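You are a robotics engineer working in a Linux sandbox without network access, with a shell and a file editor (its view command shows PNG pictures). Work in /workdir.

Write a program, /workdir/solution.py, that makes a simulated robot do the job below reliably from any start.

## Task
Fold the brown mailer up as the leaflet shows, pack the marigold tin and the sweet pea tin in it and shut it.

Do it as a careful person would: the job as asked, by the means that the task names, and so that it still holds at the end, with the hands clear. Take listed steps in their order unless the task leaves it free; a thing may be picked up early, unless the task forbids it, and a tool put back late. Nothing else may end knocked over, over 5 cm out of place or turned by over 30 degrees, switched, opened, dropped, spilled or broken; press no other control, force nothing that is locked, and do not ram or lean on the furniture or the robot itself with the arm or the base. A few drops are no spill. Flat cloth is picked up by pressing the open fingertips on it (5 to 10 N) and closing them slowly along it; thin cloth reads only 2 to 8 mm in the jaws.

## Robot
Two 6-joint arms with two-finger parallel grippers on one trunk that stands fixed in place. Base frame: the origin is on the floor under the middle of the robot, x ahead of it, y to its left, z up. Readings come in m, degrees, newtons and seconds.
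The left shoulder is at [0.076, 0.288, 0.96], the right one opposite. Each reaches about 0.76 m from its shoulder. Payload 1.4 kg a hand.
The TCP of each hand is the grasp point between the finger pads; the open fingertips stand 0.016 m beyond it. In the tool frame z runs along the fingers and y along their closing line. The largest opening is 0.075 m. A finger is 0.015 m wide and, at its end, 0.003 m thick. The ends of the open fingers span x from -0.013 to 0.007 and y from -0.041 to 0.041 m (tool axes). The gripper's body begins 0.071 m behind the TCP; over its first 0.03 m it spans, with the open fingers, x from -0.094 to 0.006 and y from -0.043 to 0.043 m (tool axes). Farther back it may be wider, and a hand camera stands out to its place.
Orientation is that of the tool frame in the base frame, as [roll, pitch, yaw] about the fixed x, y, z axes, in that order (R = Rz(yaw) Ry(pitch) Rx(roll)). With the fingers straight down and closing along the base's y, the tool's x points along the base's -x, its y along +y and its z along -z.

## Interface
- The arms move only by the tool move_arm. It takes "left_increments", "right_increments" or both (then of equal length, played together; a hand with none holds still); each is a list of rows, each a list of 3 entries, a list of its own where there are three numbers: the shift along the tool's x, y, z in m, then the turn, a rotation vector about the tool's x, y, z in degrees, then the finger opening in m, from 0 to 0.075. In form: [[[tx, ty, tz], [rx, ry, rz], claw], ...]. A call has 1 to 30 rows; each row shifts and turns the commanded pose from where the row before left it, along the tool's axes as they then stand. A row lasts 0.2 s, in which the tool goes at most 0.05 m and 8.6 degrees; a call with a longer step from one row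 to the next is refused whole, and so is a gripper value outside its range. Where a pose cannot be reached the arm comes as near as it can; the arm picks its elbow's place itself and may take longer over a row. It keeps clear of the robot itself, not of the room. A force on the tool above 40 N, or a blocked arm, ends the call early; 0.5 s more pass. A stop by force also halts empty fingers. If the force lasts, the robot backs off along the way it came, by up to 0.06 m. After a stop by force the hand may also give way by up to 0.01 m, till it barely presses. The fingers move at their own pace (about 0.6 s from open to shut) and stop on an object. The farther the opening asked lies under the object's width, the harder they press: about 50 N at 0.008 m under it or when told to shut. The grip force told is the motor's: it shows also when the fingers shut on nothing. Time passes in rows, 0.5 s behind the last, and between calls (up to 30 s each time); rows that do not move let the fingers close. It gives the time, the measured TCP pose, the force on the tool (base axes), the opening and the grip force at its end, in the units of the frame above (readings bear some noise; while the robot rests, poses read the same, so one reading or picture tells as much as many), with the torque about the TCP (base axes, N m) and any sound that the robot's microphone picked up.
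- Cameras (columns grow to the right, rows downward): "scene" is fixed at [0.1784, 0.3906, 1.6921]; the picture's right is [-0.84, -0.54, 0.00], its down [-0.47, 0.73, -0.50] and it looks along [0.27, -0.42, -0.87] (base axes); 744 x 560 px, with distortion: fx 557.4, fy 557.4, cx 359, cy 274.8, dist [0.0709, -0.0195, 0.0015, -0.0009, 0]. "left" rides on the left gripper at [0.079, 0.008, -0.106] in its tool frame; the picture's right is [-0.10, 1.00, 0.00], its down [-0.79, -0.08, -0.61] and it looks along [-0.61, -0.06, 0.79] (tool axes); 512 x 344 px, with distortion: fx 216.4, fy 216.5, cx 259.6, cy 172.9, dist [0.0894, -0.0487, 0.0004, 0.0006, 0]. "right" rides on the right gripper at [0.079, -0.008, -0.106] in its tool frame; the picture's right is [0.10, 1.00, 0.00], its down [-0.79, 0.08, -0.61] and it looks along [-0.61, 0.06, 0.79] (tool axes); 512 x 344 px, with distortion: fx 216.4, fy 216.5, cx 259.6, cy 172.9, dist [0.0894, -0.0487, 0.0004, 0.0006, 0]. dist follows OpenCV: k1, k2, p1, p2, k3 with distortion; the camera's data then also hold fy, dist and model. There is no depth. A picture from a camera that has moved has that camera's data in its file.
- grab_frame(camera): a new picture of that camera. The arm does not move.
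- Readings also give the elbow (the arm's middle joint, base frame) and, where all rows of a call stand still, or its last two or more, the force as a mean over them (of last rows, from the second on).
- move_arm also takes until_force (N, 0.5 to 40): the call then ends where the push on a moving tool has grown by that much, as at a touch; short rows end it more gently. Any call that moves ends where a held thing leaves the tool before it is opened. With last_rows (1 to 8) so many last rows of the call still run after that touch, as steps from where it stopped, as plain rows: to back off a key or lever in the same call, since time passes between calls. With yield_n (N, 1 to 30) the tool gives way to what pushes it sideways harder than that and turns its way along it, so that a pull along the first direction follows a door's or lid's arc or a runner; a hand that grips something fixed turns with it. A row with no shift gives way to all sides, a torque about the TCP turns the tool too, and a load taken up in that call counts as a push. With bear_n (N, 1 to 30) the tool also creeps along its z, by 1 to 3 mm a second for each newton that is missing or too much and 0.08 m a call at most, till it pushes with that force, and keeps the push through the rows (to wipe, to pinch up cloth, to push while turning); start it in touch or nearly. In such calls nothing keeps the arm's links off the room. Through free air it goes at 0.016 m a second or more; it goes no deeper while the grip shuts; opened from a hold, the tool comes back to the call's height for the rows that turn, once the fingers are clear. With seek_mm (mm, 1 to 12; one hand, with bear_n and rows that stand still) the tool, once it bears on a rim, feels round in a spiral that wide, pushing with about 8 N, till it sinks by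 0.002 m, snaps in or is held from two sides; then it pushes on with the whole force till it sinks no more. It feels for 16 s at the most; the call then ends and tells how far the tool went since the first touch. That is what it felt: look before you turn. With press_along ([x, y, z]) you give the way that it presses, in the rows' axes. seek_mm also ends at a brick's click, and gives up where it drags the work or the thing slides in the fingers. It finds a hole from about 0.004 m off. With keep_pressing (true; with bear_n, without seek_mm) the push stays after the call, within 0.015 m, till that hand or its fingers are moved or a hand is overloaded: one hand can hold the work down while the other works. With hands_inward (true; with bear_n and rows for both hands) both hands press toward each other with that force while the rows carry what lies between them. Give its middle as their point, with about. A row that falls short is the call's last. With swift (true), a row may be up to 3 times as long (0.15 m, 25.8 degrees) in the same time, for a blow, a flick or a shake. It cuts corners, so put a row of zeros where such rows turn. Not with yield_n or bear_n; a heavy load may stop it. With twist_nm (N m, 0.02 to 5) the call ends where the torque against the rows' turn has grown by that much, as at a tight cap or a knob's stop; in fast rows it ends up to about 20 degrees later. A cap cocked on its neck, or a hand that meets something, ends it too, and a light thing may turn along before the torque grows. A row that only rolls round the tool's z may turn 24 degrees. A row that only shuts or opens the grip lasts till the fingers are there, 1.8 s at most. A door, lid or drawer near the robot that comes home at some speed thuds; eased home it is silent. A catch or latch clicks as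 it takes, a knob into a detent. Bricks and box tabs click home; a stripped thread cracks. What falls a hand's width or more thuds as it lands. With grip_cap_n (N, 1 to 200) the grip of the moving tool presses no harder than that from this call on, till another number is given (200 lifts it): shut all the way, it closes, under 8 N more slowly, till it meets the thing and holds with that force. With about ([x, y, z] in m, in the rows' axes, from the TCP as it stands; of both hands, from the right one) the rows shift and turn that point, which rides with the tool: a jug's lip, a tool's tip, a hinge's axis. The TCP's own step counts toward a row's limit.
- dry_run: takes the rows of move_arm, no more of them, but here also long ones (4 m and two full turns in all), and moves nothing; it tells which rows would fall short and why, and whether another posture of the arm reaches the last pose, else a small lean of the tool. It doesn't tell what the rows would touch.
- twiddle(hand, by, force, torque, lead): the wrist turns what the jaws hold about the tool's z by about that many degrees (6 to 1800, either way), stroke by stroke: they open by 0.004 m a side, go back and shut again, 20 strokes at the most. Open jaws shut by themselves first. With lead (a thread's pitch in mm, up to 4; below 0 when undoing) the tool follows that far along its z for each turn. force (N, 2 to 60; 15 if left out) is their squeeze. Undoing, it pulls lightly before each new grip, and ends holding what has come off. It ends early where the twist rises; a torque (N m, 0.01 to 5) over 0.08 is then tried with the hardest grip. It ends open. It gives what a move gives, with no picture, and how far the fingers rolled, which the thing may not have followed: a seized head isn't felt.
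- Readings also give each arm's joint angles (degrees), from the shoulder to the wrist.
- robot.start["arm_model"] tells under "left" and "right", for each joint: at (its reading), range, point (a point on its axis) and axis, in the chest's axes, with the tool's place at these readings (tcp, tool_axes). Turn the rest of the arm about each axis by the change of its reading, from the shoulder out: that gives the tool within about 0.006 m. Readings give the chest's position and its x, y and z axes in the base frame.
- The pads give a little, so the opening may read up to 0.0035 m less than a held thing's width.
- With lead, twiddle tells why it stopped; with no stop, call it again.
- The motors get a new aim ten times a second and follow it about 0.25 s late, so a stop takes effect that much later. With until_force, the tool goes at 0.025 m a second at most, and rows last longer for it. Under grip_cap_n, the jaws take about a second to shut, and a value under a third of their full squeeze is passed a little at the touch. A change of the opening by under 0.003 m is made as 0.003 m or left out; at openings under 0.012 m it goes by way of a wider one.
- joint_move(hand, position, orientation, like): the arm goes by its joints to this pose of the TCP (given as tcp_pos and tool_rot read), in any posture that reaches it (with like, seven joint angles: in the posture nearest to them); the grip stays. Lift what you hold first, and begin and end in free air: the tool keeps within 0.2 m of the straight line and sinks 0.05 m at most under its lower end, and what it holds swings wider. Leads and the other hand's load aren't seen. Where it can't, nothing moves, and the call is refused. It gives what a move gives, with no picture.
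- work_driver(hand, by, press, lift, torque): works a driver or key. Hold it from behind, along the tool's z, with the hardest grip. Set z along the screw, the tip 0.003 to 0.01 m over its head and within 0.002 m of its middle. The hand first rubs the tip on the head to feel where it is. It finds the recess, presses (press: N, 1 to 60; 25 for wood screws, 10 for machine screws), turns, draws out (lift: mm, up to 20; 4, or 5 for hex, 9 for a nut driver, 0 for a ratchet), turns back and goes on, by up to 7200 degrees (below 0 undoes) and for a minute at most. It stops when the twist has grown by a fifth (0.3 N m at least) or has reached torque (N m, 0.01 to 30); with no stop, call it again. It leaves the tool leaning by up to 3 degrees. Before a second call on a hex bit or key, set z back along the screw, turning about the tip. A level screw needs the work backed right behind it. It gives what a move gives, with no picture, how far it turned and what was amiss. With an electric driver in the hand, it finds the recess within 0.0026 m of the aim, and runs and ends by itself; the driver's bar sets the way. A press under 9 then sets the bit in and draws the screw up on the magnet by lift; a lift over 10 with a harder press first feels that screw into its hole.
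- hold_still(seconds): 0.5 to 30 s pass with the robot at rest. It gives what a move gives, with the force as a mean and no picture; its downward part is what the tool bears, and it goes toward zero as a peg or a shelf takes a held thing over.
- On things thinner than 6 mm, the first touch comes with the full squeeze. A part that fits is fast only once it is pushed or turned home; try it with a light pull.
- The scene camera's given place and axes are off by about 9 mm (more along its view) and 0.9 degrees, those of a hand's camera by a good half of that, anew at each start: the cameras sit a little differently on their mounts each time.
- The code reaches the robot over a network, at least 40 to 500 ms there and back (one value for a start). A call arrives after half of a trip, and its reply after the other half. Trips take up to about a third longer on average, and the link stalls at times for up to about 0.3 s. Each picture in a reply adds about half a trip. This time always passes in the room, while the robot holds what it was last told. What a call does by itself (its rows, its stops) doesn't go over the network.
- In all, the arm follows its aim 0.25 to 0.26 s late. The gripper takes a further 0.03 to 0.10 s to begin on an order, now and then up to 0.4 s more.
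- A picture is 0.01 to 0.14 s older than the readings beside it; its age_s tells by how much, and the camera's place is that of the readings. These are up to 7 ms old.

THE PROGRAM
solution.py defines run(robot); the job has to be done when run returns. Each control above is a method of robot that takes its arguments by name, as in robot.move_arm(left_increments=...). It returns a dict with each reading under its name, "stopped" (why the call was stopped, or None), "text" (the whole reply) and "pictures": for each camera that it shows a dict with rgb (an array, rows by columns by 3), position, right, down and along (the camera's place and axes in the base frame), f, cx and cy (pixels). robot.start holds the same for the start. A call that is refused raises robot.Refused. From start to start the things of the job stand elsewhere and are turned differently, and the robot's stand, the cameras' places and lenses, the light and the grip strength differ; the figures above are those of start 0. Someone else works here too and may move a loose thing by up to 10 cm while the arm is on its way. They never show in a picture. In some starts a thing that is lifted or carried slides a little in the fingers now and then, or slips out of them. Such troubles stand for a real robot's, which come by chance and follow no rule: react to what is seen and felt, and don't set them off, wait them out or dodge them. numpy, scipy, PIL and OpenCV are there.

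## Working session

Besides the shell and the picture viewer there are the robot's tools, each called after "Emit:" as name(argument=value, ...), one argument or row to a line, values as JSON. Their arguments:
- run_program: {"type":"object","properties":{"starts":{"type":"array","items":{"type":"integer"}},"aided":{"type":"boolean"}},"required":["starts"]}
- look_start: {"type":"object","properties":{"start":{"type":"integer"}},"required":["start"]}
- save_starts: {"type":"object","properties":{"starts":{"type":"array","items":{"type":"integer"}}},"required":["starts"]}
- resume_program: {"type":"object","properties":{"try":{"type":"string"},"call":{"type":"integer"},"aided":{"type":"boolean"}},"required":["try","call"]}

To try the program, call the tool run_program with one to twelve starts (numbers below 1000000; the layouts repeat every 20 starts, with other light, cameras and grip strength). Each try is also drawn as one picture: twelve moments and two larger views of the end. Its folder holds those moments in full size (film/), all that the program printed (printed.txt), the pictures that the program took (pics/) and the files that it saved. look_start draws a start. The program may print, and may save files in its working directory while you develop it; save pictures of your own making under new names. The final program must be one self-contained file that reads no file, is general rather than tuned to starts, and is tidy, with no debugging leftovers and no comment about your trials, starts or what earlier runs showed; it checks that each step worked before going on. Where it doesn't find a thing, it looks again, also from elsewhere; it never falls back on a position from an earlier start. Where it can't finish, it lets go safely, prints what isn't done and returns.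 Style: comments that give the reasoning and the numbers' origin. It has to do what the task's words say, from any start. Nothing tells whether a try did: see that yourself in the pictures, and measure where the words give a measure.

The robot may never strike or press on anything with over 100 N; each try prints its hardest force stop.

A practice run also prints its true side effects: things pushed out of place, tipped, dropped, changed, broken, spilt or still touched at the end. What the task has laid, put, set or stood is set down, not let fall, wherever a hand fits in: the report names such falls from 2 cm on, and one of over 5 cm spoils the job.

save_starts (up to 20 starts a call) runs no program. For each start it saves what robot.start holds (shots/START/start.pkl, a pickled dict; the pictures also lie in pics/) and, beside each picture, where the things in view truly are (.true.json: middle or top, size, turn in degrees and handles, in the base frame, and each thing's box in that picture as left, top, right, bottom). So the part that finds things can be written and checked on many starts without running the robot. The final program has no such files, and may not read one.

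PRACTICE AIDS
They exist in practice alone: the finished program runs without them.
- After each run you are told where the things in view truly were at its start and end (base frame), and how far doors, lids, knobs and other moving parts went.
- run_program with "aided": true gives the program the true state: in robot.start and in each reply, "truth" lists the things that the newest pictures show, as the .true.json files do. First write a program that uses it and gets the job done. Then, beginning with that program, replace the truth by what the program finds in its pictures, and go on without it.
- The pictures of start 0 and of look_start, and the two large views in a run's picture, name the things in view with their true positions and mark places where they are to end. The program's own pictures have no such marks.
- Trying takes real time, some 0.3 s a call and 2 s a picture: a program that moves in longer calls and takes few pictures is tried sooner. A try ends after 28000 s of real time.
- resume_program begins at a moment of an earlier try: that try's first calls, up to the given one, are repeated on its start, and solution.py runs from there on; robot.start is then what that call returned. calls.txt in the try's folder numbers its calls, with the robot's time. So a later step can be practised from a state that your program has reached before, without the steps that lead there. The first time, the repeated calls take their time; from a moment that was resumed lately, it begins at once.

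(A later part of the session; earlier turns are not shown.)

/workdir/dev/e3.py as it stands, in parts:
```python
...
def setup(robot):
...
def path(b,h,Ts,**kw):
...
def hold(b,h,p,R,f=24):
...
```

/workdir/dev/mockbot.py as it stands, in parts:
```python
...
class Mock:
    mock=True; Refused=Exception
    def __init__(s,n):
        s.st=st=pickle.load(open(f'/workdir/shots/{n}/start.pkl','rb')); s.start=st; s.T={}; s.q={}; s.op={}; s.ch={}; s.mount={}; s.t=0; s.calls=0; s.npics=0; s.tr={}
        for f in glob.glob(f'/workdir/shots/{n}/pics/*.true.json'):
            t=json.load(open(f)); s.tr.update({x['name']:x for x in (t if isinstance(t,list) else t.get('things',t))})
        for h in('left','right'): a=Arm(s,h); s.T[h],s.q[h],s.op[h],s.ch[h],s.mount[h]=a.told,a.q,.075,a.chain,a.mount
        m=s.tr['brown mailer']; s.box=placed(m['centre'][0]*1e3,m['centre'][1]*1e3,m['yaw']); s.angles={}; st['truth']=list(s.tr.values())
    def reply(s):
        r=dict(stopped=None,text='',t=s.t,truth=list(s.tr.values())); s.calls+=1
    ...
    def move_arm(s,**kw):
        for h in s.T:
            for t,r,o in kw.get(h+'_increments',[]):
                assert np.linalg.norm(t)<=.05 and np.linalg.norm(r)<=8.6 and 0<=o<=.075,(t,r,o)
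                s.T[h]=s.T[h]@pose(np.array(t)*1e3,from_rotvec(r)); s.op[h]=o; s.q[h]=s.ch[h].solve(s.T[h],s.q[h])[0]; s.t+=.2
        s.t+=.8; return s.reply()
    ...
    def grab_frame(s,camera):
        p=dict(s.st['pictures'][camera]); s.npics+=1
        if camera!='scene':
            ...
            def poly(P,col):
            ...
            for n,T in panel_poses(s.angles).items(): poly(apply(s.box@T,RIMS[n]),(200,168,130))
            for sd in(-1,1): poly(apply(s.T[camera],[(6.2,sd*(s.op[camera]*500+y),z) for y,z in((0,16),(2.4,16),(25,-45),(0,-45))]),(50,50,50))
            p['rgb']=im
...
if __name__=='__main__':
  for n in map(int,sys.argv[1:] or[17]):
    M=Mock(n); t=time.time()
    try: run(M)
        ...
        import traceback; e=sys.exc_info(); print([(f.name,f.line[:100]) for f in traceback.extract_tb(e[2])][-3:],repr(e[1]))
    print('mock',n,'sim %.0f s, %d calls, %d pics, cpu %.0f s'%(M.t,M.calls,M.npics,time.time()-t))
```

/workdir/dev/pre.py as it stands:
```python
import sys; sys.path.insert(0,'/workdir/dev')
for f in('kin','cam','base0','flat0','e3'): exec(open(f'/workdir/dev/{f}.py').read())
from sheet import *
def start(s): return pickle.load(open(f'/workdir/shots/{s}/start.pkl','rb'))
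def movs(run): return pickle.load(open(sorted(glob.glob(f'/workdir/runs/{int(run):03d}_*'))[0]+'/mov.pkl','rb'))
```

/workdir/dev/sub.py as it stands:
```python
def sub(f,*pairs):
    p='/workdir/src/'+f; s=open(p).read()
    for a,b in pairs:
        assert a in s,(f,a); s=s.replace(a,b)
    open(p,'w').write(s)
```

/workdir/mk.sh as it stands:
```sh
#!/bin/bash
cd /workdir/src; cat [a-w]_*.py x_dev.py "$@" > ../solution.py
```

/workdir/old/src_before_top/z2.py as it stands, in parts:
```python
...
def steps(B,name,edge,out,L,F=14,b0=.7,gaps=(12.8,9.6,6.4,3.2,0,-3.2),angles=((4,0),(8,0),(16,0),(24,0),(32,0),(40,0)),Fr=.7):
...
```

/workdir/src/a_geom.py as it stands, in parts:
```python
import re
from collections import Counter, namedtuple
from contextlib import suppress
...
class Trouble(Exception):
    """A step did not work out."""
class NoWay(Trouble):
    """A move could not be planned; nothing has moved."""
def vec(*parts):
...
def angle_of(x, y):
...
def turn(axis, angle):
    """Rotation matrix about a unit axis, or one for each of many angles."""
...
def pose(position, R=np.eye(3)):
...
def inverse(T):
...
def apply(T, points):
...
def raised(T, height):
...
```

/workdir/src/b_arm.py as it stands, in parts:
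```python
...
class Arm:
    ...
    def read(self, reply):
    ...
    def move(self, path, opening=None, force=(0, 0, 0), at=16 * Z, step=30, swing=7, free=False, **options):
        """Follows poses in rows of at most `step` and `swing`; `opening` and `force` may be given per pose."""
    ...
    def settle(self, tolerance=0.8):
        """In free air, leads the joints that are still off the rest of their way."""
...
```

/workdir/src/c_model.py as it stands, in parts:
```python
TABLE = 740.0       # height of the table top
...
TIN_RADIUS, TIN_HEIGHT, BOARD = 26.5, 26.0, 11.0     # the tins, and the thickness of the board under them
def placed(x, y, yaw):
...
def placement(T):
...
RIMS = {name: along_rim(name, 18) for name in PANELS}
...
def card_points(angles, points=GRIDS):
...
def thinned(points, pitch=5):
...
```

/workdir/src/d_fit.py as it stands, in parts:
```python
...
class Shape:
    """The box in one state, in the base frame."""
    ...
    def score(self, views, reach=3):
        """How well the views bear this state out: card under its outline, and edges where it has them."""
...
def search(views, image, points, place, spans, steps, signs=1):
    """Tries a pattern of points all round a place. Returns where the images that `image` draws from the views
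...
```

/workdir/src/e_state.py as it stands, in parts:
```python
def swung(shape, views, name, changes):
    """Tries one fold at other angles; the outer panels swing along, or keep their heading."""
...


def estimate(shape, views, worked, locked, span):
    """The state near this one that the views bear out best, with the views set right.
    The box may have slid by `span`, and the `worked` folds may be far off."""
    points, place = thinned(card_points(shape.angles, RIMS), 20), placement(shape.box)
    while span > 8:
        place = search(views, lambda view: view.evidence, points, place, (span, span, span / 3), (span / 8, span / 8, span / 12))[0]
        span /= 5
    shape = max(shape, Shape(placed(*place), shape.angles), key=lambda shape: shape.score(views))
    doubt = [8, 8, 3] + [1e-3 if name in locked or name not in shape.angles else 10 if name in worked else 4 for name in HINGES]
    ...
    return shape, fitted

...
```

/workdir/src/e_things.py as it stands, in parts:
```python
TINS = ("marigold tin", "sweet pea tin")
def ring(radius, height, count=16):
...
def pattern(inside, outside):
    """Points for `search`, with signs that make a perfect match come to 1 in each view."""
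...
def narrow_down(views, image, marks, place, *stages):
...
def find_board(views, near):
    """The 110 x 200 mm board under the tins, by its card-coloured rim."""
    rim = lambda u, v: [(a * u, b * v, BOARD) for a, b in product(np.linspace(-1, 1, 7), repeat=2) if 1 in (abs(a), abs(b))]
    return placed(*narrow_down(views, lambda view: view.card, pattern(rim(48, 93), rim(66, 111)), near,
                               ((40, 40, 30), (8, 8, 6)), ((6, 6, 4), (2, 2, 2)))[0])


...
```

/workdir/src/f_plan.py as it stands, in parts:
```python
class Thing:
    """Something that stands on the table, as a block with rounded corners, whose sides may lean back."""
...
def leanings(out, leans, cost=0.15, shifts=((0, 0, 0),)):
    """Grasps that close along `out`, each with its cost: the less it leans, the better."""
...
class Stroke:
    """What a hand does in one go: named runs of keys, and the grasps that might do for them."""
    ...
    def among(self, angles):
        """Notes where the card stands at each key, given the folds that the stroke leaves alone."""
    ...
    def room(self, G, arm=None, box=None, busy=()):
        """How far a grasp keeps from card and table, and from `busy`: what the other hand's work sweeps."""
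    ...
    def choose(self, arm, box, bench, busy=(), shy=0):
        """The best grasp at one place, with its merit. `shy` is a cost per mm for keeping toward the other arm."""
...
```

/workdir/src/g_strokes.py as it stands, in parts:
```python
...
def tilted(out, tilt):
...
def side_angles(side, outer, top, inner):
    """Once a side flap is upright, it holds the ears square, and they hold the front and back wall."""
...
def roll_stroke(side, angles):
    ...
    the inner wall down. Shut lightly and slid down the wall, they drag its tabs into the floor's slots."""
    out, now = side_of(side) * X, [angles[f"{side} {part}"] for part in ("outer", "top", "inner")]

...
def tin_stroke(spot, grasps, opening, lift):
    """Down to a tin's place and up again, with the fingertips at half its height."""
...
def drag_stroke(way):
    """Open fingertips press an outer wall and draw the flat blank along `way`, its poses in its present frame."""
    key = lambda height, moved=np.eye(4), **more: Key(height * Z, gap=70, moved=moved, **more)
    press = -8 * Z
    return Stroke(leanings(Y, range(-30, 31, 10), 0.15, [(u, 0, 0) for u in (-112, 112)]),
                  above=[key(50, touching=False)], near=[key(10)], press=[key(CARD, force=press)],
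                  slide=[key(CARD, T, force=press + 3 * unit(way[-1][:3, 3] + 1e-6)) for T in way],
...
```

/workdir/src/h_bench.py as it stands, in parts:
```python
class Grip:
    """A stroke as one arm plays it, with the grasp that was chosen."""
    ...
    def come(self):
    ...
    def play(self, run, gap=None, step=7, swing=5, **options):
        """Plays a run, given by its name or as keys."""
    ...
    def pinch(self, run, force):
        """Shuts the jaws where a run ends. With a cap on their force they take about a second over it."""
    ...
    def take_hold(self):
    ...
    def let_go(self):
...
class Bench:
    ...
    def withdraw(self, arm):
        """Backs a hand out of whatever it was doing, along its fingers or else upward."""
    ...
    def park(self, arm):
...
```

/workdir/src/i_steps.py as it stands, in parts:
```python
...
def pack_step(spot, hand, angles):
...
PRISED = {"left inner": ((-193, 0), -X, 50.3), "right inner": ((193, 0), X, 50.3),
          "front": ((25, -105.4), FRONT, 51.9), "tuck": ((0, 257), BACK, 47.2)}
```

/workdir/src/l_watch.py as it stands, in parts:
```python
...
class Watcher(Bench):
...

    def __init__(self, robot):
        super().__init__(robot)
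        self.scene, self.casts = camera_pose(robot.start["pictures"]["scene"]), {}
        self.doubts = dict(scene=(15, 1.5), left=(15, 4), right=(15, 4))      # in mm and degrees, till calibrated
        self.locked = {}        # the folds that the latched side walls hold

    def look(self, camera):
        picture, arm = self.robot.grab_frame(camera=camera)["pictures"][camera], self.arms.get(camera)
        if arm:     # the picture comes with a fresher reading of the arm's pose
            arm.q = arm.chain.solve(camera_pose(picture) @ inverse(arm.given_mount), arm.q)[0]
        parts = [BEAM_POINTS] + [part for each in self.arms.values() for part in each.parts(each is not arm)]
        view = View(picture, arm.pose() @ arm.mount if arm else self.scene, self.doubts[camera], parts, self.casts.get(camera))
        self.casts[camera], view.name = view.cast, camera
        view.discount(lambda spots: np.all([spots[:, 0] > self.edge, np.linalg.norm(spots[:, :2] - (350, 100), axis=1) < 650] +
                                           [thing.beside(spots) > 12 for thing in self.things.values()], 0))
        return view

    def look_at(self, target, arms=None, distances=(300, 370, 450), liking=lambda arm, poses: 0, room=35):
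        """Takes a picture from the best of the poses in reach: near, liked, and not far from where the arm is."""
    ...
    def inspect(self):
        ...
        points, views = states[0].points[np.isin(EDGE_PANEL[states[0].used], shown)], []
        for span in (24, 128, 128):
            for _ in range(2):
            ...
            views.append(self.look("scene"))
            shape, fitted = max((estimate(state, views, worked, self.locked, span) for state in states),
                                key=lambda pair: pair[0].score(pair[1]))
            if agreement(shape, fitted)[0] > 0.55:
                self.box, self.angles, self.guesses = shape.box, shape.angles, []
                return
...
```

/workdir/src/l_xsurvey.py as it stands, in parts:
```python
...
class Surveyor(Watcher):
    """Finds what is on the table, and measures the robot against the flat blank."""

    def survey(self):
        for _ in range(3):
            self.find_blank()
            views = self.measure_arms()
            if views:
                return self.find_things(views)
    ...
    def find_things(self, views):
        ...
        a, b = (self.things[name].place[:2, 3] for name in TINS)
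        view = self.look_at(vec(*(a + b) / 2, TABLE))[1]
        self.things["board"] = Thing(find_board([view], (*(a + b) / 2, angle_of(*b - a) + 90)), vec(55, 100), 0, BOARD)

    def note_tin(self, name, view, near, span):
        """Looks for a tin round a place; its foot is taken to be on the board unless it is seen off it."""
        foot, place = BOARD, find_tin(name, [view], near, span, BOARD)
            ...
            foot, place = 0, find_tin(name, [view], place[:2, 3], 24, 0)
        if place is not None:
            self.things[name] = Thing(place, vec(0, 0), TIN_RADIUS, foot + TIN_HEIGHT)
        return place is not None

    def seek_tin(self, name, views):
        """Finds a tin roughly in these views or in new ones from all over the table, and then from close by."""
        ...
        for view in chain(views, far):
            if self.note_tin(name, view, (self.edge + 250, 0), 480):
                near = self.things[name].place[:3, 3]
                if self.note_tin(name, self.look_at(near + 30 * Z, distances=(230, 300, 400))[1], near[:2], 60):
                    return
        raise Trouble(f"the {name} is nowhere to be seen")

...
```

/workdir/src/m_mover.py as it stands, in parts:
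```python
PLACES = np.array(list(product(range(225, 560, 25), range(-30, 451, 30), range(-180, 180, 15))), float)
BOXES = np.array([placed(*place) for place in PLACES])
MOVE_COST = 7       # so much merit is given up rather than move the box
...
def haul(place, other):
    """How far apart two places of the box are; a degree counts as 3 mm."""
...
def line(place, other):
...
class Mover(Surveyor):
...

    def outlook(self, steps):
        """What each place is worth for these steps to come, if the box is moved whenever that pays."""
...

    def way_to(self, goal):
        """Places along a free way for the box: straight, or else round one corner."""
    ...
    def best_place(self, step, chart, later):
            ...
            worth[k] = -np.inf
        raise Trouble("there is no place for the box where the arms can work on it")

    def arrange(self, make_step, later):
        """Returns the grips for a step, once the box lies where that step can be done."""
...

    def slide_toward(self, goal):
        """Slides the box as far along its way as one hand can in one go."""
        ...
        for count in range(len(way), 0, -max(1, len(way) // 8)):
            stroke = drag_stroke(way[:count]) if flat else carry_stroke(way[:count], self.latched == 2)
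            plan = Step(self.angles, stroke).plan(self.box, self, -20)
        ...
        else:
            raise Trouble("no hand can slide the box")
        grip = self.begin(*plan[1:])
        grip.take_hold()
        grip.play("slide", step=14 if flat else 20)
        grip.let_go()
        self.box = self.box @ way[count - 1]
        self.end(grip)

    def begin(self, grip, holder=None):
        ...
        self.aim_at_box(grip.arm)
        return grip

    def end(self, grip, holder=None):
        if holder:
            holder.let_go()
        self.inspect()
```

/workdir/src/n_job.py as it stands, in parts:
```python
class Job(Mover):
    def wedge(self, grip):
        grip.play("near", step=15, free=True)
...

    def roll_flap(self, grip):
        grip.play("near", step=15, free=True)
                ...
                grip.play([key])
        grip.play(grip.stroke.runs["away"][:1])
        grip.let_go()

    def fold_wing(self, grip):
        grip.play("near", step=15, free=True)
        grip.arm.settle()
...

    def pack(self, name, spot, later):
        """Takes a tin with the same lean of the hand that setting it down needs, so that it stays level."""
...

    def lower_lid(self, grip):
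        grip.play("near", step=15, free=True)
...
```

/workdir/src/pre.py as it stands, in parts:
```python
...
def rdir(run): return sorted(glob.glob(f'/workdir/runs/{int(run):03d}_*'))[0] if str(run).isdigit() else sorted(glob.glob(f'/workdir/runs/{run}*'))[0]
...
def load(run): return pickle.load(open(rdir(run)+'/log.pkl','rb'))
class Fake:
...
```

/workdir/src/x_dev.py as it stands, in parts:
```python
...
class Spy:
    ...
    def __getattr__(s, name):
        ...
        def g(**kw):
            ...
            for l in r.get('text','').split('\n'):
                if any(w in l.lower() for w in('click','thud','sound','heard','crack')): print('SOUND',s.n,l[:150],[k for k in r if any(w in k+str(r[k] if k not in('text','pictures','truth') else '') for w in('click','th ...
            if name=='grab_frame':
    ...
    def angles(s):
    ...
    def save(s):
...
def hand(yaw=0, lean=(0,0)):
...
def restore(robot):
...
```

```bash
cd /workdir/src; python3 - <<'E'
exec(open('/workdir/dev/sub.py').read())
sub('e_state.py',("def swung(",'''# Ever finer searches for the box's x, y and yaw: how far each goes either way, and in what steps.
SEARCHES = [((260, 400, 180), (20, 20, 12)), ((120, 120, 40), (12, 12, 8)), ((24, 24, 8), (4, 4, 2)), ((4, 4, 2), (1, 1, 1))]


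def swung('''),("locked, span):","locked, searches):"),("    The box may have slid by `span`, and the `worked` folds may be far off.","    The `worked` folds may be far off."),
('''    points, place = thinned(card_points(shape.angles, RIMS), 20), placement(shape.box)
    while span > 8:
        place = search(views, lambda view: view.evidence, points, place, (span, span, span / 3), (span / 8, span / 8, span / 12))[0]
        span /= 5
''','''    marks = thinned(card_points(shape.angles, RIMS), 20), 1
    place = narrow_down(views, lambda view: view.evidence, marks, placement(shape.box), *searches)[0]
'''))
sub('l_watch.py',("        self.locked = {} ","        self.trail = []         # where else the box may have been left on a slide\n        self.locked = {} "),
("for span in (24, 128, 128):","for searches in (SEARCHES[2:], SEARCHES[1:], SEARCHES):"),
("""            shape, fitted = max((estimate(state, views, worked, self.locked, span) for state in states),
""","""            box = max([self.box, *self.trail], key=lambda box: Shape(box, states[0].angles).score(views))
            shape, fitted = max((estimate(Shape(box, state.angles), views, worked, self.locked, searches) for state in states),
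"""),("self.box, self.angles, self.guesses = shape.box, shape.angles, []","self.box, self.angles, self.guesses, self.trail = shape.box, {**shape.angles, **self.locked}, [], []"))
sub('e_things.py',('''    """The 110 x 200 mm board under the tins, by its card-coloured rim."""''','''    """The 110 x 200 mm board under the tins, by its card-coloured rim; None if that does not show."""'''),
('''    return placed(*narrow_down(views, lambda view: view.card, pattern(rim(48, 93), rim(66, 111)), near,
                               ((40, 40, 30), (8, 8, 6)), ((6, 6, 4), (2, 2, 2)))[0])
''','''    place, share = narrow_down(views, lambda view: view.card / 2, pattern(rim(48, 93), rim(66, 111)), near,
                               ((104, 104, 36), (8, 8, 6)), ((6, 6, 4), (2, 2, 2)))
    return placed(*place) if share > 0.45 else None
'''))
sub('l_xsurvey.py',('''        view = self.look_at(vec(*(a + b) / 2, TABLE))[1]
        self.things["board"] = Thing(find_board([view], (*(a + b) / 2, angle_of(*b - a) + 90)), vec(55, 100), 0, BOARD)
''','''        self.things["board"] = Thing(placed(*(a + b) / 2, angle_of(*b - a) + 90), vec(55, 100), 0, BOARD)
        self.note_board(self.look_at(vec(*(a + b) / 2, TABLE))[1])

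    def note_board(self, view):
        board = self.things.get("board")
        place = board and find_board([view], placement(board.place))
        if place is not None:
            board.place = place
'''),('''its foot is taken to be on the board unless it is seen off it."""''','''it stands on the board, unless it is seen off it, or in the box."""'''),
('''        if place is not None:
            self.things[name] = Thing(place, vec(0, 0), TIN_RADIUS, foot + TIN_HEIGHT)
        return place is not None
''','''        if place is None:
            return None
        self.things[name], spot = Thing(place, vec(0, 0), TIN_RADIUS, foot + TIN_HEIGHT), apply(inverse(self.box), place[:3, 3])
        self.packed.pop(name, None)
        if (abs(spot[:2]) < (60, 33)).all():       # the inside, less a tin's radius, and 7 mm for what is seen amiss
            self.packed[name] = spot
            del self.things[name]
        return place[:3, 3]
'''),('''            if self.note_tin(name, view, (self.edge + 250, 0), 480):
                near = self.things[name].place[:3, 3]
                if self.note_tin(name, self.look_at(near + 30 * Z, distances=(230, 300, 400))[1], near[:2], 60):
                    return
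''','''            near = self.note_tin(name, view, (self.edge + 250, 0), 480)
            if near is not None:
                view = self.look_at(near + 30 * Z, distances=(230, 300, 400), liking=lambda arm, poses: -20 * (poses @ arm.mount)[:, 2, 2])[1]
                self.note_board(view)
                if self.note_tin(name, view, near[:2], 60) is not None:
                    return
            self.things.pop(name, None)
            self.packed.pop(name, None)
'''),('''flat blank."""

    def survey''','''flat blank."""

    def __init__(self, robot):
        super().__init__(robot)
        self.packed = {}        # where in the box each tin has been seen

    def survey'''))
sub('g_strokes.py',('''[angles[f"{side} {part}"] for part in ("outer", "top", "inner")]''','''np.minimum([angles[f"{side} {part}"] for part in ("outer", "top", "inner")], (88, 28, 24))'''))
s=open('m_mover.py').read()
i,j=s.index("    def outlook"),s.index("    def way_to")
s=s[:i]+'''    def __init__(self, robot):
        super().__init__(robot)
        self.charts = {}
        self.tried = defaultdict(list)      # for each task, where the box lay at each attempt

    def outlook(self, tasks):
        """What each place is worth for these tasks to come, if the box is moved whenever that pays."""
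        worth = np.zeros(len(PLACES))
        for task in reversed(tasks):
            if task.name not in self.charts:
                self.charts[task.name] = task.step(task.before).chart(BOXES, self)
            worth += self.charts[task.name] - self.charts[task.name].max()
            worth = np.maximum(worth - worth.max(), -MOVE_COST)
        return worth

'''+s[j:]
i,j=s.index("    def arrange"),s.index("    def slide_toward")
s=s[:i]+'''    def arrange(self, task, later):
        """Returns the grips for a task, once the box lies where it can be done, and not where it has failed twice."""
        goal = None
        shunned = lambda places: sum(8 * (haul(places, place) < 70) for place in self.tried[task.name][1:])
        for _ in range(10):
            step, now = task.step(self.angles), placement(self.box)
            chart, plan = step.chart(BOXES, self) - shunned(PLACES), step.plan(self.box, self)
            arrived = goal is not None and haul(now, goal) < 25
            if plan and (arrived or plan[0] - shunned(now) > chart.max() - MOVE_COST):
                return plan[1:]
            try:
                if goal is None or arrived:
                    goal = self.best_place(step, chart, later)
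                self.slide_toward(goal)
            except NoWay:
                if plan:
                    return plan[1:]
                raise
        raise Trouble("the box does not get to its place")

'''+s[j:]
s=s.replace('raise Trouble("there is no place','raise NoWay("there is no place').replace('raise Trouble("no hand can slide','raise NoWay("no hand can slide')
s=s.replace("self.latched == 2","len(self.locked) > 10")
s=s.replace('''        grip.take_hold()
        grip.play("slide"''','''        grip.take_hold()
        self.trail = [self.box] + [self.box @ T for T in way[:count]]
        grip.play("slide"''').replace("        self.end(grip)\n","        self.inspect()\n")
s=s[:s.index("    def end(self")].rstrip()+"\n\n\n"
s=s.replace("        return grip\n\n\n","        return grip\n\n\n")
open('m_mover.py','w').write(s)
sub('a_geom.py',("import Counter, namedtuple","import defaultdict, namedtuple"))
s=open('n_job.py').read()
i,j=s.index("    def pack("),s.index("    def lower_lid")
s=s[:i]+'''    def packing(self, name, angles):
        """The step that puts a tin down: at one end of the box, or well beside the tin that is already there."""
        place = self.things[name].place[:3, 3]
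        arm = min(self.arms.values(), key=lambda arm: np.linalg.norm(arm.chain.points[0] - place))
        u = next((-np.sign(u) * np.clip(68 - abs(u), 36, 47) for u, _, _ in self.packed.values()), 72 * TINS.index(name) - 36)
        return pack_step((u, -3), arm.hand, angles)

    def reach_for(self, name, put):
        """Brings the open hand over a tin, with the same lean that setting it down needs, so that it stays level."""
        arm, things = put.arm, self.things
        picking = lambda grasps: tin_stroke(apply(inverse(self.box), things[name].place[:3, 3] + (things[name].height - TIN_HEIGHT) * Z),
                                            grasps, 75, 50).among(self.angles)
        for _ in range(3):
            stroke = picking([(pose(0 * Z, turn(Z, way)) @ put.chosen, 0) for way in range(0, 360, 10)])
            self.things = {key: thing for key, thing in things.items() if key not in (name, "board")}
            G, self.things = stroke.choose(arm, self.box, self)[1], things
            if G is None:
                raise Trouble(f"the {name} is out of reach")
            Grip(self, arm, stroke, G).come()
            before = things.pop(name).place[:3, 3]
            now = self.note_tin(name, self.look(arm.hand), before[:2], 120)
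            if now is None or name in self.packed:
                break
            if np.linalg.norm(now - before) < 12:
                return Grip(self, arm, picking([(G, 0)]), G)
        raise Trouble(f"the {name} is not where it was")

    def set_down(self, grip):
        grip.pinching = True
        grip.come()
        grip.arm.settle()
        grip.play("near", step=10)
        grip.play("down", step=3)
        grip.arm.load = np.zeros((0, 3))
        grip.let_go()

    def pack(self, name, put):
        arm, pick = put.arm, self.reach_for(name, put)
        holding = lambda: 2 * TIN_RADIUS - 12 < arm.gap < 2 * TIN_RADIUS + 5
        pick.play("near", step=15, free=True)
        arm.settle()
        pick.play("down")
        pick.pinch("down", 25)
        tin = self.things.pop(name)
        if not holding():
            pick.let_go()
            raise Trouble(f"the {name} was missed")
        arm.load = apply(inverse(arm.pose()) @ tin.place, ring(TIN_RADIUS, tin.height - TIN_HEIGHT))
        try:
            pick.play("away", step=12)
            put.pinching = True
            put.come()
            self.aim_at_box(arm)
        except Trouble:
            if holding():
                self.set_down(pick)
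            raise
        finally:
            if not holding():
                arm.load = np.zeros((0, 3))
        if not holding():
            raise Trouble(f"the {name} has slipped out")
        self.set_down(put)
        self.note_tin(name, self.look(arm.hand), self.box[:2, 3], 120)

'''+s[j:]
s=s.replace('''class Job(Mover):
''','''class Folder(Mover):
    """How each stroke is played."""

    def prise(self, name, grip):
        arm, out = grip.arm, PRISED[name][1]
        grip.play("near", step=20, free=True)
        arm.settle()
        grip.play("land", step=3)
        # The jaws' force tells how hard the outer tip drags on the table; at about 5 N it is down, but not stuck.
        bias = 0
        for k, key in enumerate(grip.stroke.runs["shut"]):
            key.frame = key.frame @ pose(0 * Z, tilted(out, bias))
            grip.play([key], step=3)
            bias += np.clip(0.2 * (arm.grip - 5), -0.6, 0.6) * (k > 0)
        try:
            grip.play("start", arm.opening, swing=4)
            grip.play("lift", arm.opening, swing=4)
            grip.play("free")
        except Trouble:
            arm.move(raised(arm.goal(), 10), grip.stroke.keys[0].gap, step=4)
        grip.play("away", step=8)

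''')
s=s.replace("def roll_flap(self, grip):","def roll_flap(self, side, grip):").replace('''        grip.play(grip.stroke.runs["away"][:1])
        grip.let_go()
''','''        grip.play(grip.stroke.runs["away"][:1])
        grip.let_go()
        if grip.arm.clicks > clicks:
            self.clicked.add(side)
''')
open('n_job.py','w').write(s.rstrip()+"\n\n\n")
open('o_run.py','w').write('''# `done` is asked with the number of attempts so far; `guesses` are the folds after a success and after usual failures;
# `before` are the folds at its beginning if all goes as expected.
Task = namedtuple("Task", "name done step work guesses before")
SIDES = ("left", "right")
ATTEMPTS = 6


class Job(Folder):
    """Always does the first thing that the pictures show to be still undone."""

    def __init__(self, robot):
        super().__init__(robot)
        self.tasks, self.clicked = [], set()
        self.list_tasks()

    def add(self, name, done, step, work, *guesses):
        before = {name: angle for task in self.tasks for guess in task.guesses[:1] for name, angle in guess.items()}
        self.tasks.append(Task(name, done, step, work, guesses, before))

    def past(self, *limits):
        """A test for any one of some folds being past its angle; each attempt makes that 1 degree easier."""
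        return lambda attempts: any(self.angles.get(name, 0) > angle - attempts for name, angle in limits)

    def list_tasks(self):
        """In the leaflet's order, after the four free edges have been prised off the table."""
        for name, root in (("left inner", "left outer"), ("right inner", "right outer"), ("front", "front"), ("tuck", "back")):
            self.add(f"prise the {name} flap", self.past((name, 9), (root, 30)), partial(prise_step, name),
                     partial(self.prise, name), {name: 12})
        ears = lambda wall: {f"{side} {wall} ear": -38 for side in SIDES}
        self.add("raise the back wall", self.past(("back", 78)), partial(wall_step, "back"), self.raise_wall,
                 {"back": 95, "lid": -7, "tuck": 7, "left wing": 0, "right wing": 0, **ears("back")})
        self.add("raise the front wall", self.past(("front", 78)), partial(wall_step, "front"), self.raise_wall,
                 {"front": 95, **ears("front")})
        for side, wall in product(SIDES, ("back", "front")):
            name = f"{side} {wall} ear"
            self.add(f"fold the {name} in", self.past((name, 68), (f"{side} outer", 35)), partial(ear_step, name),
                     self.fold_ear, {name: 85})
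        for side in SIDES:
            self.add(f"raise the {side} flap", self.past((f"{side} outer", 35)), partial(flap_step, side), self.raise_flap,
                     side_angles(side, 50, 14, 14))
        for side in SIDES:
            self.add(f"roll the {side} flap in", lambda attempts, side=side: f"{side} inner" in self.locked,
                     partial(roll_step, side), partial(self.roll_flap, side),
                     side_angles(side, 90, 90, 90), side_angles(side, 65, 45, 45))
        for side in SIDES:
            self.add(f"fold the {side} wing", self.past((f"{side} wing", 92), ("lid", 15)), partial(wing_step, side),
                     self.fold_wing, {f"{side} wing": 97, "lid": -5})
        self.add("bend the tuck", self.past(("tuck", 42), ("lid", 15)), tuck_step, self.bend_tuck, {"lid": -23, "tuck": 49})
        for name in TINS:
            self.add(f"pack the {name}", lambda attempts, name=name: name in self.packed, partial(self.packing, name),
                     partial(self.pack, name))
        self.add("lower the lid", self.past(("lid", 15)), lower_step, self.lower_lid, {"lid": 26, "tuck": 50})
        self.add("shut the lid", self.past(("lid", 84)), lid_step, self.shut_lid,
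                 {"lid": 90, "tuck": 90, "left wing": 92, "right wing": 92}, {"lid": 35, "tuck": 60})

    def undone(self):
        return [task for task in self.tasks if not task.done(len(self.tried[task.name]))]

    def attempt(self, task, later):
        try:
            grip, holder = self.arrange(task, later)
        finally:
            self.tried[task.name].append(placement(self.box))
        self.begin(grip, holder)
        self.guesses = list(task.guesses)
        task.work(grip)
        if holder:
            holder.let_go()

    def take_stock(self):
        """A side counts as latched when it stands square and its tabs have clicked, or have been pressed home twice."""
        for arm in self.arms.values():
            self.withdraw(arm)
        self.inspect()
        for side in SIDES:
            home = side_angles(side, 90, 90, 90)
            outer, top, inner = (self.angles.get(f"{side} {part}", 0) for part in ("outer", "top", "inner"))
            if outer > 80 and outer + top + inner > 255 and (side in self.clicked or len(self.tried[f"roll the {side} flap in"]) > 1):
                self.locked.update(home)
                self.angles.update(home)
        for name in TINS:
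            if name not in self.things and name not in self.packed:
                self.seek_tin(name, [self.look("scene")])

    def finish(self):
        self.survey()
        while self.undone():
            task, *later = self.undone()
            if len(self.tried[task.name]) == ATTEMPTS:
                raise Trouble(f"{ATTEMPTS} attempts to {task.name} have failed")
            try:
                self.attempt(task, later)
            except Trouble as trouble:
                print(f"Could not {task.name}: {trouble}.")
            self.take_stock()

    def stand_clear(self):
        """Lowers what a hand may still hold till it rests, lets go, and takes both hands away."""
        for arm in self.arms.values():
            if len(arm.load):
                with suppress(Trouble):
                    arm.move(raised(arm.goal(), TABLE - apply(arm.goal(), arm.load)[:, 2].min()), step=5, until_force=15)
                arm.load = np.zeros((0, 3))
                arm.move(arm.pose(), 75)
            self.withdraw(arm)
        for arm in self.arms.values():
            with suppress(Trouble):
                self.park(arm)


def run(robot):
    job = Job(robot)
    try:
        job.finish()
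    except (Trouble, robot.Refused) as trouble:
        print(f"Stopped: {trouble}. Not done: {', '.join(task.name for task in job.undone())}.")
    job.stand_clear()
''')
E
cat > z1.py <<'E'


import time, traceback
class W: pass
TN={'front':'front wall','back':'back wall','lid':'lid','tuck':'tuck flap'}
for s_ in('left','right'): TN.update({s_+' outer':s_+' outer wall',s_+' top':s_+' wall top',s_+' inner':s_+' inner wall',s_+' wing':s_+' lid wing',s_+' front ear':s_+' front ear',s_+' back ear':s_+' back ear'})
def short(n): return ''.join(w[0] for w in n.split() if w!='the')
LOG=[]
def say(*a): LOG.append(' '.join(map(str,a)))
def ints(v): return ','.join('%.0f'%x for x in v)
_agree=agreement
def agreement(*a): W.agree=r=_agree(*a); return r
_choose=Stroke.choose
class Dev(Job):
    HELP=True; ev=[]; K=None; last={}; stop=None; cks=()
    def mock(B): return hasattr(type(B.robot.r),'mock')
    def aided(B): return 'brown mailer' in B.robot.truth
    def true(B): R=B.robot; return B.K@R.box(),{n:R.truth[t]['now'] for n,t in TN.items() if t in R.truth}
    def look(B,camera):
        v=Job.look(B,camera); B.robot.pics[-1].update(camera=v.camera,doubt=B.doubts[camera],cast=v.cast); return v
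    def survey(B):
        Job.survey(B); B.K=B.box@inverse(B.robot.box()) if B.aided() else None
        say('survey',B.robot.n,ints(placement(B.box)),'edge %.0f'%B.edge,*[short(n)+' '+ints(placement(t.place)) for n,t in B.things.items()],'scene',B.doubts['scene'][0])
    def event(B,kind,f):
        e=dict(kind=kind,box=B.box,angles=dict(B.angles),guesses=list(B.guesses),trail=list(B.trail),locked=dict(B.locked),things=deepcopy(B.things),edge=B.edge,first=len(B.robot.pics),n=B.robot.n,task=B.task); B.ev.append(e); bad=None
        try: f()
        except Trouble as t: bad=t
        e.update(last=len(B.robot.pics),got=(B.box,dict(B.angles)),agree=W.agree,true=B.true() if B.K is not None else None); return e,bad
    def inspect(B):
        if B.mock():
            M=B.robot.r; M.box=B.box; M.angles.update(B.guesses[0] if B.guesses else {}); B.clicked|=set(SIDES); B.angles={**M.angles,**B.locked}; B.guesses=[]; B.trail=[]
            if getattr(B,'once',0): return
            B.once=1
        e,bad=B.event('inspect',lambda:Job.inspect(B)); o=[]
        if e['true']:
            box,A=e['true']; d=placement(inverse(box)@B.box); err={n:B.angles.get(n,0)-a for n,a in A.items() if TN[n] in B.robot.now}
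            o=['%s=%.0f'%(short(n),a) for n,a in A.items() if abs(a-B.last.get(n,0))>3 and not B.last.update({n:a})]+['|']+['%s%+.0f'%(short(n),x) for n,x in err.items() if abs(x)>5]
            if abs(d*[1,1,3]).max()>10: o.append('d'+ints(d))
            if B.robot.truth['brown mailer']['tilt']: o.append('TILT%s'%B.robot.truth['brown mailer']['tilt'])
            if B.HELP and not B.mock() and (bad or max(map(abs,err.values()),default=0)>12 or abs(d*[1,1,3]).max()>25):
                o.append('HELP'); B.angles={n:a for n,a in A.items() if n in B.angles}|B.locked; B.guesses=[]; B.trail=[]; bad=None; B.box=box if abs(d*[1,1,3]).max()>12 else B.box
        else: o=['%s=%.0f'%(short(n),a) for n,a in B.angles.items() if abs(a-B.last.get(n,0))>4 and not B.last.update({n:a})]
        slid=haul(placement(e['box']),placement(B.box))
        say(' ',len(B.ev)-1,'%.2f'%W.agree[0]+'*'*((e['last']-e['first'])//3-1),*o,'slid%.0f'%slid if slid>12 else '')
        if bad: raise bad
    def aim_at_box(B,arm):
        e,bad=B.event('aim',lambda:Job.aim_at_box(B,arm)); d=haul(placement(e['box']),placement(B.box))
        if W.agree[0]<.5 or d>8: say('  aim',len(B.ev)-1,'%.2f/%.0f'%W.agree,'%.0f'%d)
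        if bad and not(B.HELP and e['true'] and haul(placement(e['true'][0]),placement(B.box))<25): raise bad
    def slide_toward(B,goal): say('  to',ints(goal)); Job.slide_toward(B,goal)
    def note_tin(B,name,view,near,span):
        if B.mock() and B.task.startswith('pack') and span==120 and np.allclose(near,B.box[:2,3]): B.packed[name]=vec(72*TINS.index(name)-36,0,0); return
        r=Job.note_tin(B,name,view,near,span)
        if B.task: say('  tin',None if r is None else ints(B.packed.get(name,r)[:2]))
        return r
    def attempt(B,task,later):
        B.task=task.name; R=B.robot; save_state(B); say('%d %s'%(R.n,short(task.name)))
        if B.stop and B.stop(task): raise KeyboardInterrupt
        try: Job.attempt(B,task,later)
        except Trouble as t: say('  !',str(t)[:110],[f.name for f in traceback.extract_tb(t.__traceback__)][2:5]); raise
    def begin(B,grip,holder=None):
        say('  '+grip.arm.hand[0],'%.0f'%np.degrees(np.arccos(-grip.G[2,2]))); return Job.begin(B,grip,holder)
def save_state(B):
    d={k:v for k,v in B.__dict__.items() if k not in('robot','arms','tasks','charts','stop')}; R=B.robot
    arms={h:{k:v for k,v in a.__dict__.items() if k not in('robot','chain','partner')}|{'chain':a.chain.__dict__} for h,a in B.arms.items()}
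    d['things']={n:t.__dict__ for n,t in B.things.items()}; W.states[R.n]=pickle.dumps(dict(n=R.n,arms=arms,obj=d,truth=R.truth))
def thing(d): t=Thing.__new__(Thing); t.__dict__.update(d); return t
from copy import deepcopy
W.states={}
def make(robot):
    if 'CK' in globals():
        R,d=restore(robot); B=Dev.__new__(Dev); B.__dict__.update(d); B.robot=R; B.arms=R.arms; B.things={n:thing(t) for n,t in d['things'].items()}; B.charts={}; B.tasks=[]; B.list_tasks(); B.survey=lambda:None
    else: R=Spy(robot); B=Dev(R); R.arms=B.arms; B.task=''; B.last={}
    B.ev=[]; return R,B
def run(robot):
    R,B=make(robot); t=time.process_time(); end='DONE'
    if 'setup' in globals(): setup(B)
    try:
        with redirect_stdout(io.StringIO()):
            try: B.finish()
            except (Trouble,robot.Refused) as e: end='STOP %s'%e
            B.stand_clear()
    except KeyboardInterrupt: end='halted'
    except Exception as e: end='CRASH %r %s'%(e,[(f.name,f.line[:80]) for f in traceback.extract_tb(e.__traceback__)][-3:])
    for e in B.ev: e['things']={n:t.__dict__ for n,t in e['things'].items()}
    R.save(); pickle.dump(B.ev,open('ev.pkl','wb')); pickle.dump(W.states,open('states.pkl','wb'))
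    open('story.txt','w').write(''.join((' ;'+l[1:] if l[0]==' ' else '\n'+l).rstrip() for l in LOG).replace(';  ',';').replace('; ',';')+'\n'+end+'\n')
    print(end,R.n,'calls, cpu %.0f'%(time.process_time()-t),'again:',{short(k):len(v) for k,v in B.tried.items() if len(v)>1},'help',sum('HELP' in l for l in LOG))
import io
from contextlib import redirect_stdout
E
python3 - <<'E'
exec(open('/workdir/dev/sub.py').read())
sub('x_dev.py',("print('SOUND',s.n,l[:150],[k for k in r if any(w in k+str(r[k] if k not in('text','pictures','truth') else '') for w in('click','thud','sound'))])","say('  ['+l[:60].replace('heard: ','')+']')"))
sub('../dev/mockbot.py',("            for sd in(-1,1): poly(","""            if 'marigold tin' in s.tr and 'sweet pea tin' in s.tr:
                cs=[np.array(s.tr[n]['centre'])*1e3 for n in TINS]; poly(apply(placed(*(cs[0]+cs[1])[:2]/2,angle_of(*(cs[0]-cs[1])[:2])+90),[(55,100,11),(-55,100,11),(-55,-100,11),(55,-100,11)]),(200,168,130))
                for c,col in zip(cs,((235,120,45),(130,80,170))): poly(c+ring(26.5,13),col)
            for sd in(-1,1): poly("""),("Refused=Exception","Refused=OSError"),("    print('mock',n","    print(open('story.txt').read() if '-v' in sys.argv else '','mock',n"),("map(int,sys.argv[1:] or[17])","[int(a) for a in sys.argv[1:] if a!='-v']"),("M=Mock(n); t=time.time()","M=Mock(n); t=time.time(); LOG.clear()"))
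E
cat > ../ck.py <<'E'
import sys,glob,pickle,zlib,base64
d=sorted(glob.glob(f'/workdir/runs/{sys.argv[1]}*'))[0]; S=pickle.load(open(d+'/states.pkl','rb'))
open('/workdir/src/y_ck.py','w').write('\nCK=%r\n'%base64.b64encode(zlib.compress(S[int(sys.argv[2])])).decode()); print(d)
E
cd ..; ./mk.sh z1.py; timeout 550 python3 dev/mockbot.py 17 -v
```

```text
CRASH PicklingError("Can't pickle <class '<run_path>.Thing'>: import of module '<run_path>' failed") [('finish', 'self.attempt(task, later)'), ('attempt', "B.task=task.name; R=B.robot; save_state(B); say('%d %s'%(R.n,short(task.name)))"), ('save_state', "d['things']={n:t.__dict__ for n,t in B.things.items()}; W.states[R.n]=pickle.dum")] 101 calls, cpu 41 again: {} help 0

survey 70 355,76,-77 edge 275 l 900,137,-4 mt 399,-254,0 spt 489,-234,0 b 442,-244,100 scene 4
70 plif ;to 375,90,-75 ;l 0 ;1 0.64 | d-9,22,2 ;l 0
CRASH PicklingError("Can't pickle <class '<run_path>.Thing'>: import of module '<run_path>' failed") [('finish', 'self.attempt(task, later)'), ('attempt', "B.task=task.name; R=B.robot; save_state(B); say('%d %s'%(R.n,short(task.name)))"), ('save_state', "d['things']={n:t.__dict__ for n,t in B.things.items()}; W.states[R.n]=pickle.dum")]
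 mock 17 sim 241 s, 72 calls, 29 pics, cpu 34 s
```

```bash
cd /workdir/src; python3 - <<'E'
exec(open('/workdir/dev/sub.py').read())
sub('z1.py',("'charts','stop')","'charts','stop','ev','survey')"),("        Job.survey(B); B.K=","        Job.survey(B)\n        if B.mock(): B.edge=B.box[0,3]-125\n        B.K="),
("            if getattr(B,'once',0): return\n            B.once=1\n","            return\n"))
E
cd ..; ./mk.sh z1.py; timeout 570 python3 dev/mockbot.py 17 -v
```

```text
STOP 6 attempts to roll the left flap in have failed 298 calls, cpu 359 again: {'rlfi': 6} help 0

survey 70 355,76,-77 edge 230 l 900,137,-4 mt 399,-254,0 spt 489,-234,0 b 442,-244,100 scene 4
70 plif ;l 0
87 prif ;r 6
104 pff ;l 6
121 ptf ;to 350,60,0 ;l 10 ;l 0
144 rbw ;l 0
160 rfw ;r 10
177 flbei ;to 375,30,-90 ;l 0 ;l 0
202 flfei ;to 425,60,-105 ;l 0 ;l 8
227 frbei ;r 0
242 frfei ;r 8
256 rlf ;l 18
271 rrf ;to 325,120,-90 ;l 0 ;r 18
295 rlfi ;! there is no place for the box where the arms can work on it ['arrange', 'best_place']
295 rlfi ;! there is no place for the box where the arms can work on it ['arrange', 'best_place']
295 rlfi ;! there is no place for the box where the arms can work on it ['arrange', 'best_place']
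295 rlfi ;! there is no place for the box where the arms can work on it ['arrange', 'best_place']
295 rlfi ;! there is no place for the box where the arms can work on it ['arrange', 'best_place']
295 rlfi ;! there is no place for the box where the arms can work on it ['arrange', 'best_place']
STOP 6 attempts to roll the left flap in have failed
 mock 17 sim 714 s, 250 calls, 48 pics, cpu 344 s
```

```bash
cd /workdir; cat > dev/st.py <<'E'
exec(open('/workdir/dev/vis.py').read())
def job_at(path,n,s=17):
    S=pickle.load(open((path if path[0]=='/' else rdir(path))+'/states.pkl','rb')); ck=pickle.loads(S[n]); B=Job(Fake(s))
    for h,d in ck['arms'].items(): a=B.arms[h]; a.chain.__dict__.update(d.pop('chain')); a.__dict__.update(d)
    B.__dict__.update(ck['obj']); B.things={n:thing(t) for n,t in B.things.items()}; return B
def thing(d): t=Thing.__new__(Thing); t.__dict__.update(d); return t
E
cat > /tmp/w6.py <<'E'
exec(open('/workdir/dev/st.py').read())
B=job_at('/tmp/mock',295); print(placement(B.box),{short(n):round(a) for n,a in B.angles.items()})
for A in (B.angles,{**B.angles,**side_angles('right',0,0,12)}):
    t=time.time(); st=B.undone()[0].step(A); t1=time.time(); c=st.chart(BOXES,B); t2=time.time(); print(c.max(),PLACES[c.argmax()],(c>-5).sum(),'%.1f %.1f'%(t1-t,t2-t1))
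    print([round(st.stroke.room(G)) for G in st.stroke.grasps[::7]]); print((np.array([st.hold.room(G) for G in st.hold.grasps[::10]])>3).mean())
    for box in (B.box,BOXES[c.argmax()]):
        t=time.time(); p=st.plan(box,B); print(p and p[0],[st.stroke.choose(a,box,B)[0] for a in B.arms.values()],[st.hold.choose(a,box,B)[0] for a in B.arms.values()],'%.1f'%(time.time()-t))
E
python3 /tmp/w6.py
```

```text
[323.8 120.6 -90.1] {'li': 14, 'ri': 14, 'f': 95, 't': 7, 'b': 95, 'l': -7, 'lw': 0, 'rw': 0, 'lbe': 85, 'rbe': 85, 'lfe': 85, 'rfe': 85, 'lo': 50, 'lt': 14, 'ro': 50, 'rt': 14}
1.4217664662550704 [ 325.  -30. -105.] 494 0.5 0.7
[2, -13, -7, -14, -12, -6, -14, -6, -9, -14, -13, -4, -13, 1, -2, -9, -4, 1, -11, 3, -3, -14, 2, -6, -7]
0.0068846815834767644
None [np.float64(0.8808331900869506), -99.0] [np.float64(4.405160453710083), np.float64(7.483906850964924)] 4.1
None [np.float64(1.2083896408336714), -99.0] [np.float64(4.058491766624927), np.float64(7.483906850964924)] 5.0
1.4217664662550704 [ 325.    0. -105.] 314 0.5 0.6
[2, -13, -7, -14, -12, -6, -14, -6, -9, -14, -13, -4, -13, 1, -2, -9, -4, 1, -11, 3, -3, -14, 2, -6, -7]
0.013769363166953529
None [np.float64(0.8808331900869506), -99.0] [np.float64(4.405160453710083), np.float64(8.37697505292423)] 4.1
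0.49477627928880663 [np.float64(0.8808331900869506), -99.0] [np.float64(3.28360477730622), np.float64(9.05)] 5.2
```

```bash
cd /workdir/src; python3 - <<'E'
exec(open('/workdir/dev/sub.py').read())
sub('o_run.py',('''                     side_angles(side, 50, 14, 14))
        for side in SIDES:
''','''                     side_angles(side, 50, 14, 14))
'''),("        for side in SIDES:\n            self.add(f\"raise the {side} flap\"","        for side in SIDES:      # an outer wall only stays up once its inner wall has latched\n            self.add(f\"raise the {side} flap\""))
E
cd ..; ./mk.sh z1.py; (timeout 570 python3 dev/mockbot.py 17 -v | tail -32) 
```

```text
STOP 6 attempts to pack the marigold tin have failed 444 calls, cpu 155 again: {'bt': 3, 'pmt': 6} help 0

survey 70 355,76,-77 edge 230 l 900,137,-4 mt 399,-254,0 spt 489,-234,0 b 442,-244,100 scene 4
70 plif ;l 0
87 prif ;r 6
104 pff ;l 6
121 ptf ;to 350,60,0 ;l 10 ;l 0
144 rbw ;l 0
160 rfw ;r 10
177 flbei ;to 375,30,-90 ;l 0 ;l 0
202 flfei ;to 425,60,-105 ;l 0 ;l 8
227 frbei ;r 0
242 frfei ;r 8
256 rlf ;l 18
271 rlfi ;l 24
293 rrf ;to 325,120,-90 ;l 0 ;r 18
317 rrfi ;to 325,-30,-75 ;l 0 ;aim 26 0.47/236 0 ;r 24
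347 flw ;l 75 ;aim 29 0.44/155 0
364 frw ;r 50 ;aim 31 0.45/225 0 ;aim 32 0.50/181 0
382 bt ;l 20 ;aim 33 0.42/253 0 ;aim 34 0.32/167 0 ;! the box is not where it was ['begin', 'begin', 'aim_at_box']
393 bt ;l 20 ;aim 35 0.42/252 0 ;aim 36 0.32/167 0 ;! the box is not where it was ['begin', 'begin', 'aim_at_box']
403 bt ;to 350,60,-30 ;l 0 ;aim 37 0.38/187 0 ;l 50 ;aim 38 0.39/176 0
429 pmt ;to 375,60,135 ;r 40 ;aim 40 0.35/283 0 ;! the box is not where it was ['arrange', 'slide_toward', 'slide_toward']
432 pmt ;to 375,60,135 ;r 40 ;aim 41 0.35/283 0 ;! the box is not where it was ['arrange', 'slide_toward', 'slide_toward']
434 pmt ;to 375,60,135 ;r 40 ;aim 42 0.35/283 0 ;! the box is not where it was ['arrange', 'slide_toward', 'slide_toward']
436 pmt ;to 375,60,135 ;r 40 ;aim 43 0.35/283 0 ;! the box is not where it was ['arrange', 'slide_toward', 'slide_toward']
438 pmt ;to 375,60,135 ;r 40 ;aim 44 0.35/283 0 ;! the box is not where it was ['arrange', 'slide_toward', 'slide_toward']
440 pmt ;to 375,60,135 ;r 40 ;aim 45 0.35/283 0 ;! the box is not where it was ['arrange', 'slide_toward', 'slide_toward']
STOP 6 attempts to pack the marigold tin have failed
 mock 17 sim 1014 s, 374 calls, 70 pics, cpu 135 s
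```

```bash
cd /workdir/src; python3 - <<'E'
exec(open('/workdir/dev/sub.py').read())
sub('z1.py',("    def aim_at_box(B,arm):\n","    def aim_at_box(B,arm):\n        if B.mock(): return\n"))
E
cd ..; ./mk.sh z1.py; (timeout 570 python3 dev/mockbot.py 17 -v | tail -9) & (sed 's#/tmp/mock#/tmp/mock2#g' dev/mockbot.py > /tmp/mb2.py; timeout 570 python3 /tmp/mb2.py 9 -v | tail -30 > /tmp/o2); wait; cat /tmp/o2
```

```text
365 bt ;l 20
382 pmt ;to 375,60,135 ;l 20 ;r 0 ;tin 400,-257 ;! the marigold tin was missed ['pack'] ;tin None ;tin 400,-255 ;tin 399,-253
408 pmt ;r 0 ;tin 400,-256 ;! the marigold tin was missed ['pack'] ;tin None ;tin 400,-255 ;tin 399,-253
424 pmt ;to 425,0,135 ;l 0 ;r 0 ;tin 400,-256 ;! the marigold tin was missed ['pack'] ;tin None ;tin 400,-255 ;tin 399,-253
448 pmt ;to 375,-30,120 ;l 0 ;r 0 ;tin 399,-257 ;! the marigold tin was missed ['pack'] ;tin None ;tin 400,-254 ;tin 400,-254
472 pmt ;to 350,0,150 ;r 0 ;r 0 ;tin 399,-257 ;! the marigold tin was missed ['pack'] ;tin None ;tin 400,-254 ;tin 400,-254
496 pmt ;to 325,0,105 ;l 0 ;r 0 ;tin 398,-251 ;! the marigold tin was missed ['pack'] ;tin None ;tin 399,-252 ;tin 400,-255
STOP 6 attempts to pack the marigold tin have failed
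 mock 17 sim 1281 s, 472 calls, 48 pics, cpu 153 s
STOP 6 attempts to raise the front wall have failed 155 calls, cpu 86 again: {'rfw': 6} help 0

survey 72 309,165,-95 edge 184 l 848,165,6 mt 436,-230,0 spt 363,-178,0 b 398,-204,-125 scene 4
72 plif ;l 0
88 prif ;l 0
103 pff ;to 300,120,0 ;l 0 ;l 0
124 ptf ;l 0
139 rbw ;l 10
153 rfw ;to 325,120,0 ;! no hand can slide the box ['arrange', 'slide_toward', 'slide_toward']
153 rfw ;to 325,120,0 ;! no hand can slide the box ['arrange', 'slide_toward', 'slide_toward']
153 rfw ;to 350,90,15 ;! no hand can slide the box ['arrange', 'slide_toward', 'slide_toward']
153 rfw ;to 350,90,15 ;! no hand can slide the box ['arrange', 'slide_toward', 'slide_toward']
153 rfw ;to 350,90,15 ;! no hand can slide the box ['arrange', 'slide_toward', 'slide_toward']
153 rfw ;to 350,90,15 ;! no hand can slide the box ['arrange', 'slide_toward', 'slide_toward']
STOP 6 attempts to raise the front wall have failed
 mock 9 sim 355 s, 131 calls, 24 pics, cpu 88 s
```

```bash
cd /workdir; python3 - <<'E'
exec(open('/workdir/dev/sub.py').read())
sub('../dev/mockbot.py',("s.op[h]=o;","s.cap=kw.get('grip_cap_n',getattr(s,'cap',0)); s.op[h]=.052 if s.cap==25 else o;"))
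sub('g_strokes.py',('''    """Open fingertips press an outer wall and draw''','''    """Open fingertips press an outer wall or the floor, and draw'''),
('''    return Stroke(leanings(Y, range(-30, 31, 10), 0.15, [(u, 0, 0) for u in (-112, 112)]),
''','''    return Stroke(leanings(Y, range(-30, 31, 10), 0.15, [(u, 0, 0) for u in (-112, 112)]) +
                  leanings(X, range(-40, 41, 10), 0.15, [(0, -35, 0)]),
'''))
E
cat > /tmp/w6.py <<'E'
exec(open('/workdir/dev/st.py').read())
B=job_at('/tmp/mock',382); print(placement(B.box))
for t in B.undone()[::1]:
    c=t.step(t.before).chart(BOXES,B); print(short(t.name),*['%d:%.0f'%(y,c[PLACES[:,2]==y].max()) for y in range(-180,180,30)])
E
python3 /tmp/w6.py
```

```text
[325.   0. -75.]
ptmt -180:-5 -150:2 -120:2 -90:2 -60:9 -30:9 0:9 30:9 60:9 90:9 120:9 150:9
ptspt -180:9 -150:9 -120:9 -90:9 -60:9 -30:9 0:2 30:2 60:2 90:-3 120:9 150:9
ltl -180:9 -150:10 -120:10 -90:8 -60:10 -30:11 0:10 30:10 60:10 90:9 120:10 150:11
stl -180:10 -150:11 -120:10 -90:9 -60:11 -30:11 0:10 30:11 60:11 90:10 120:11 150:11
```

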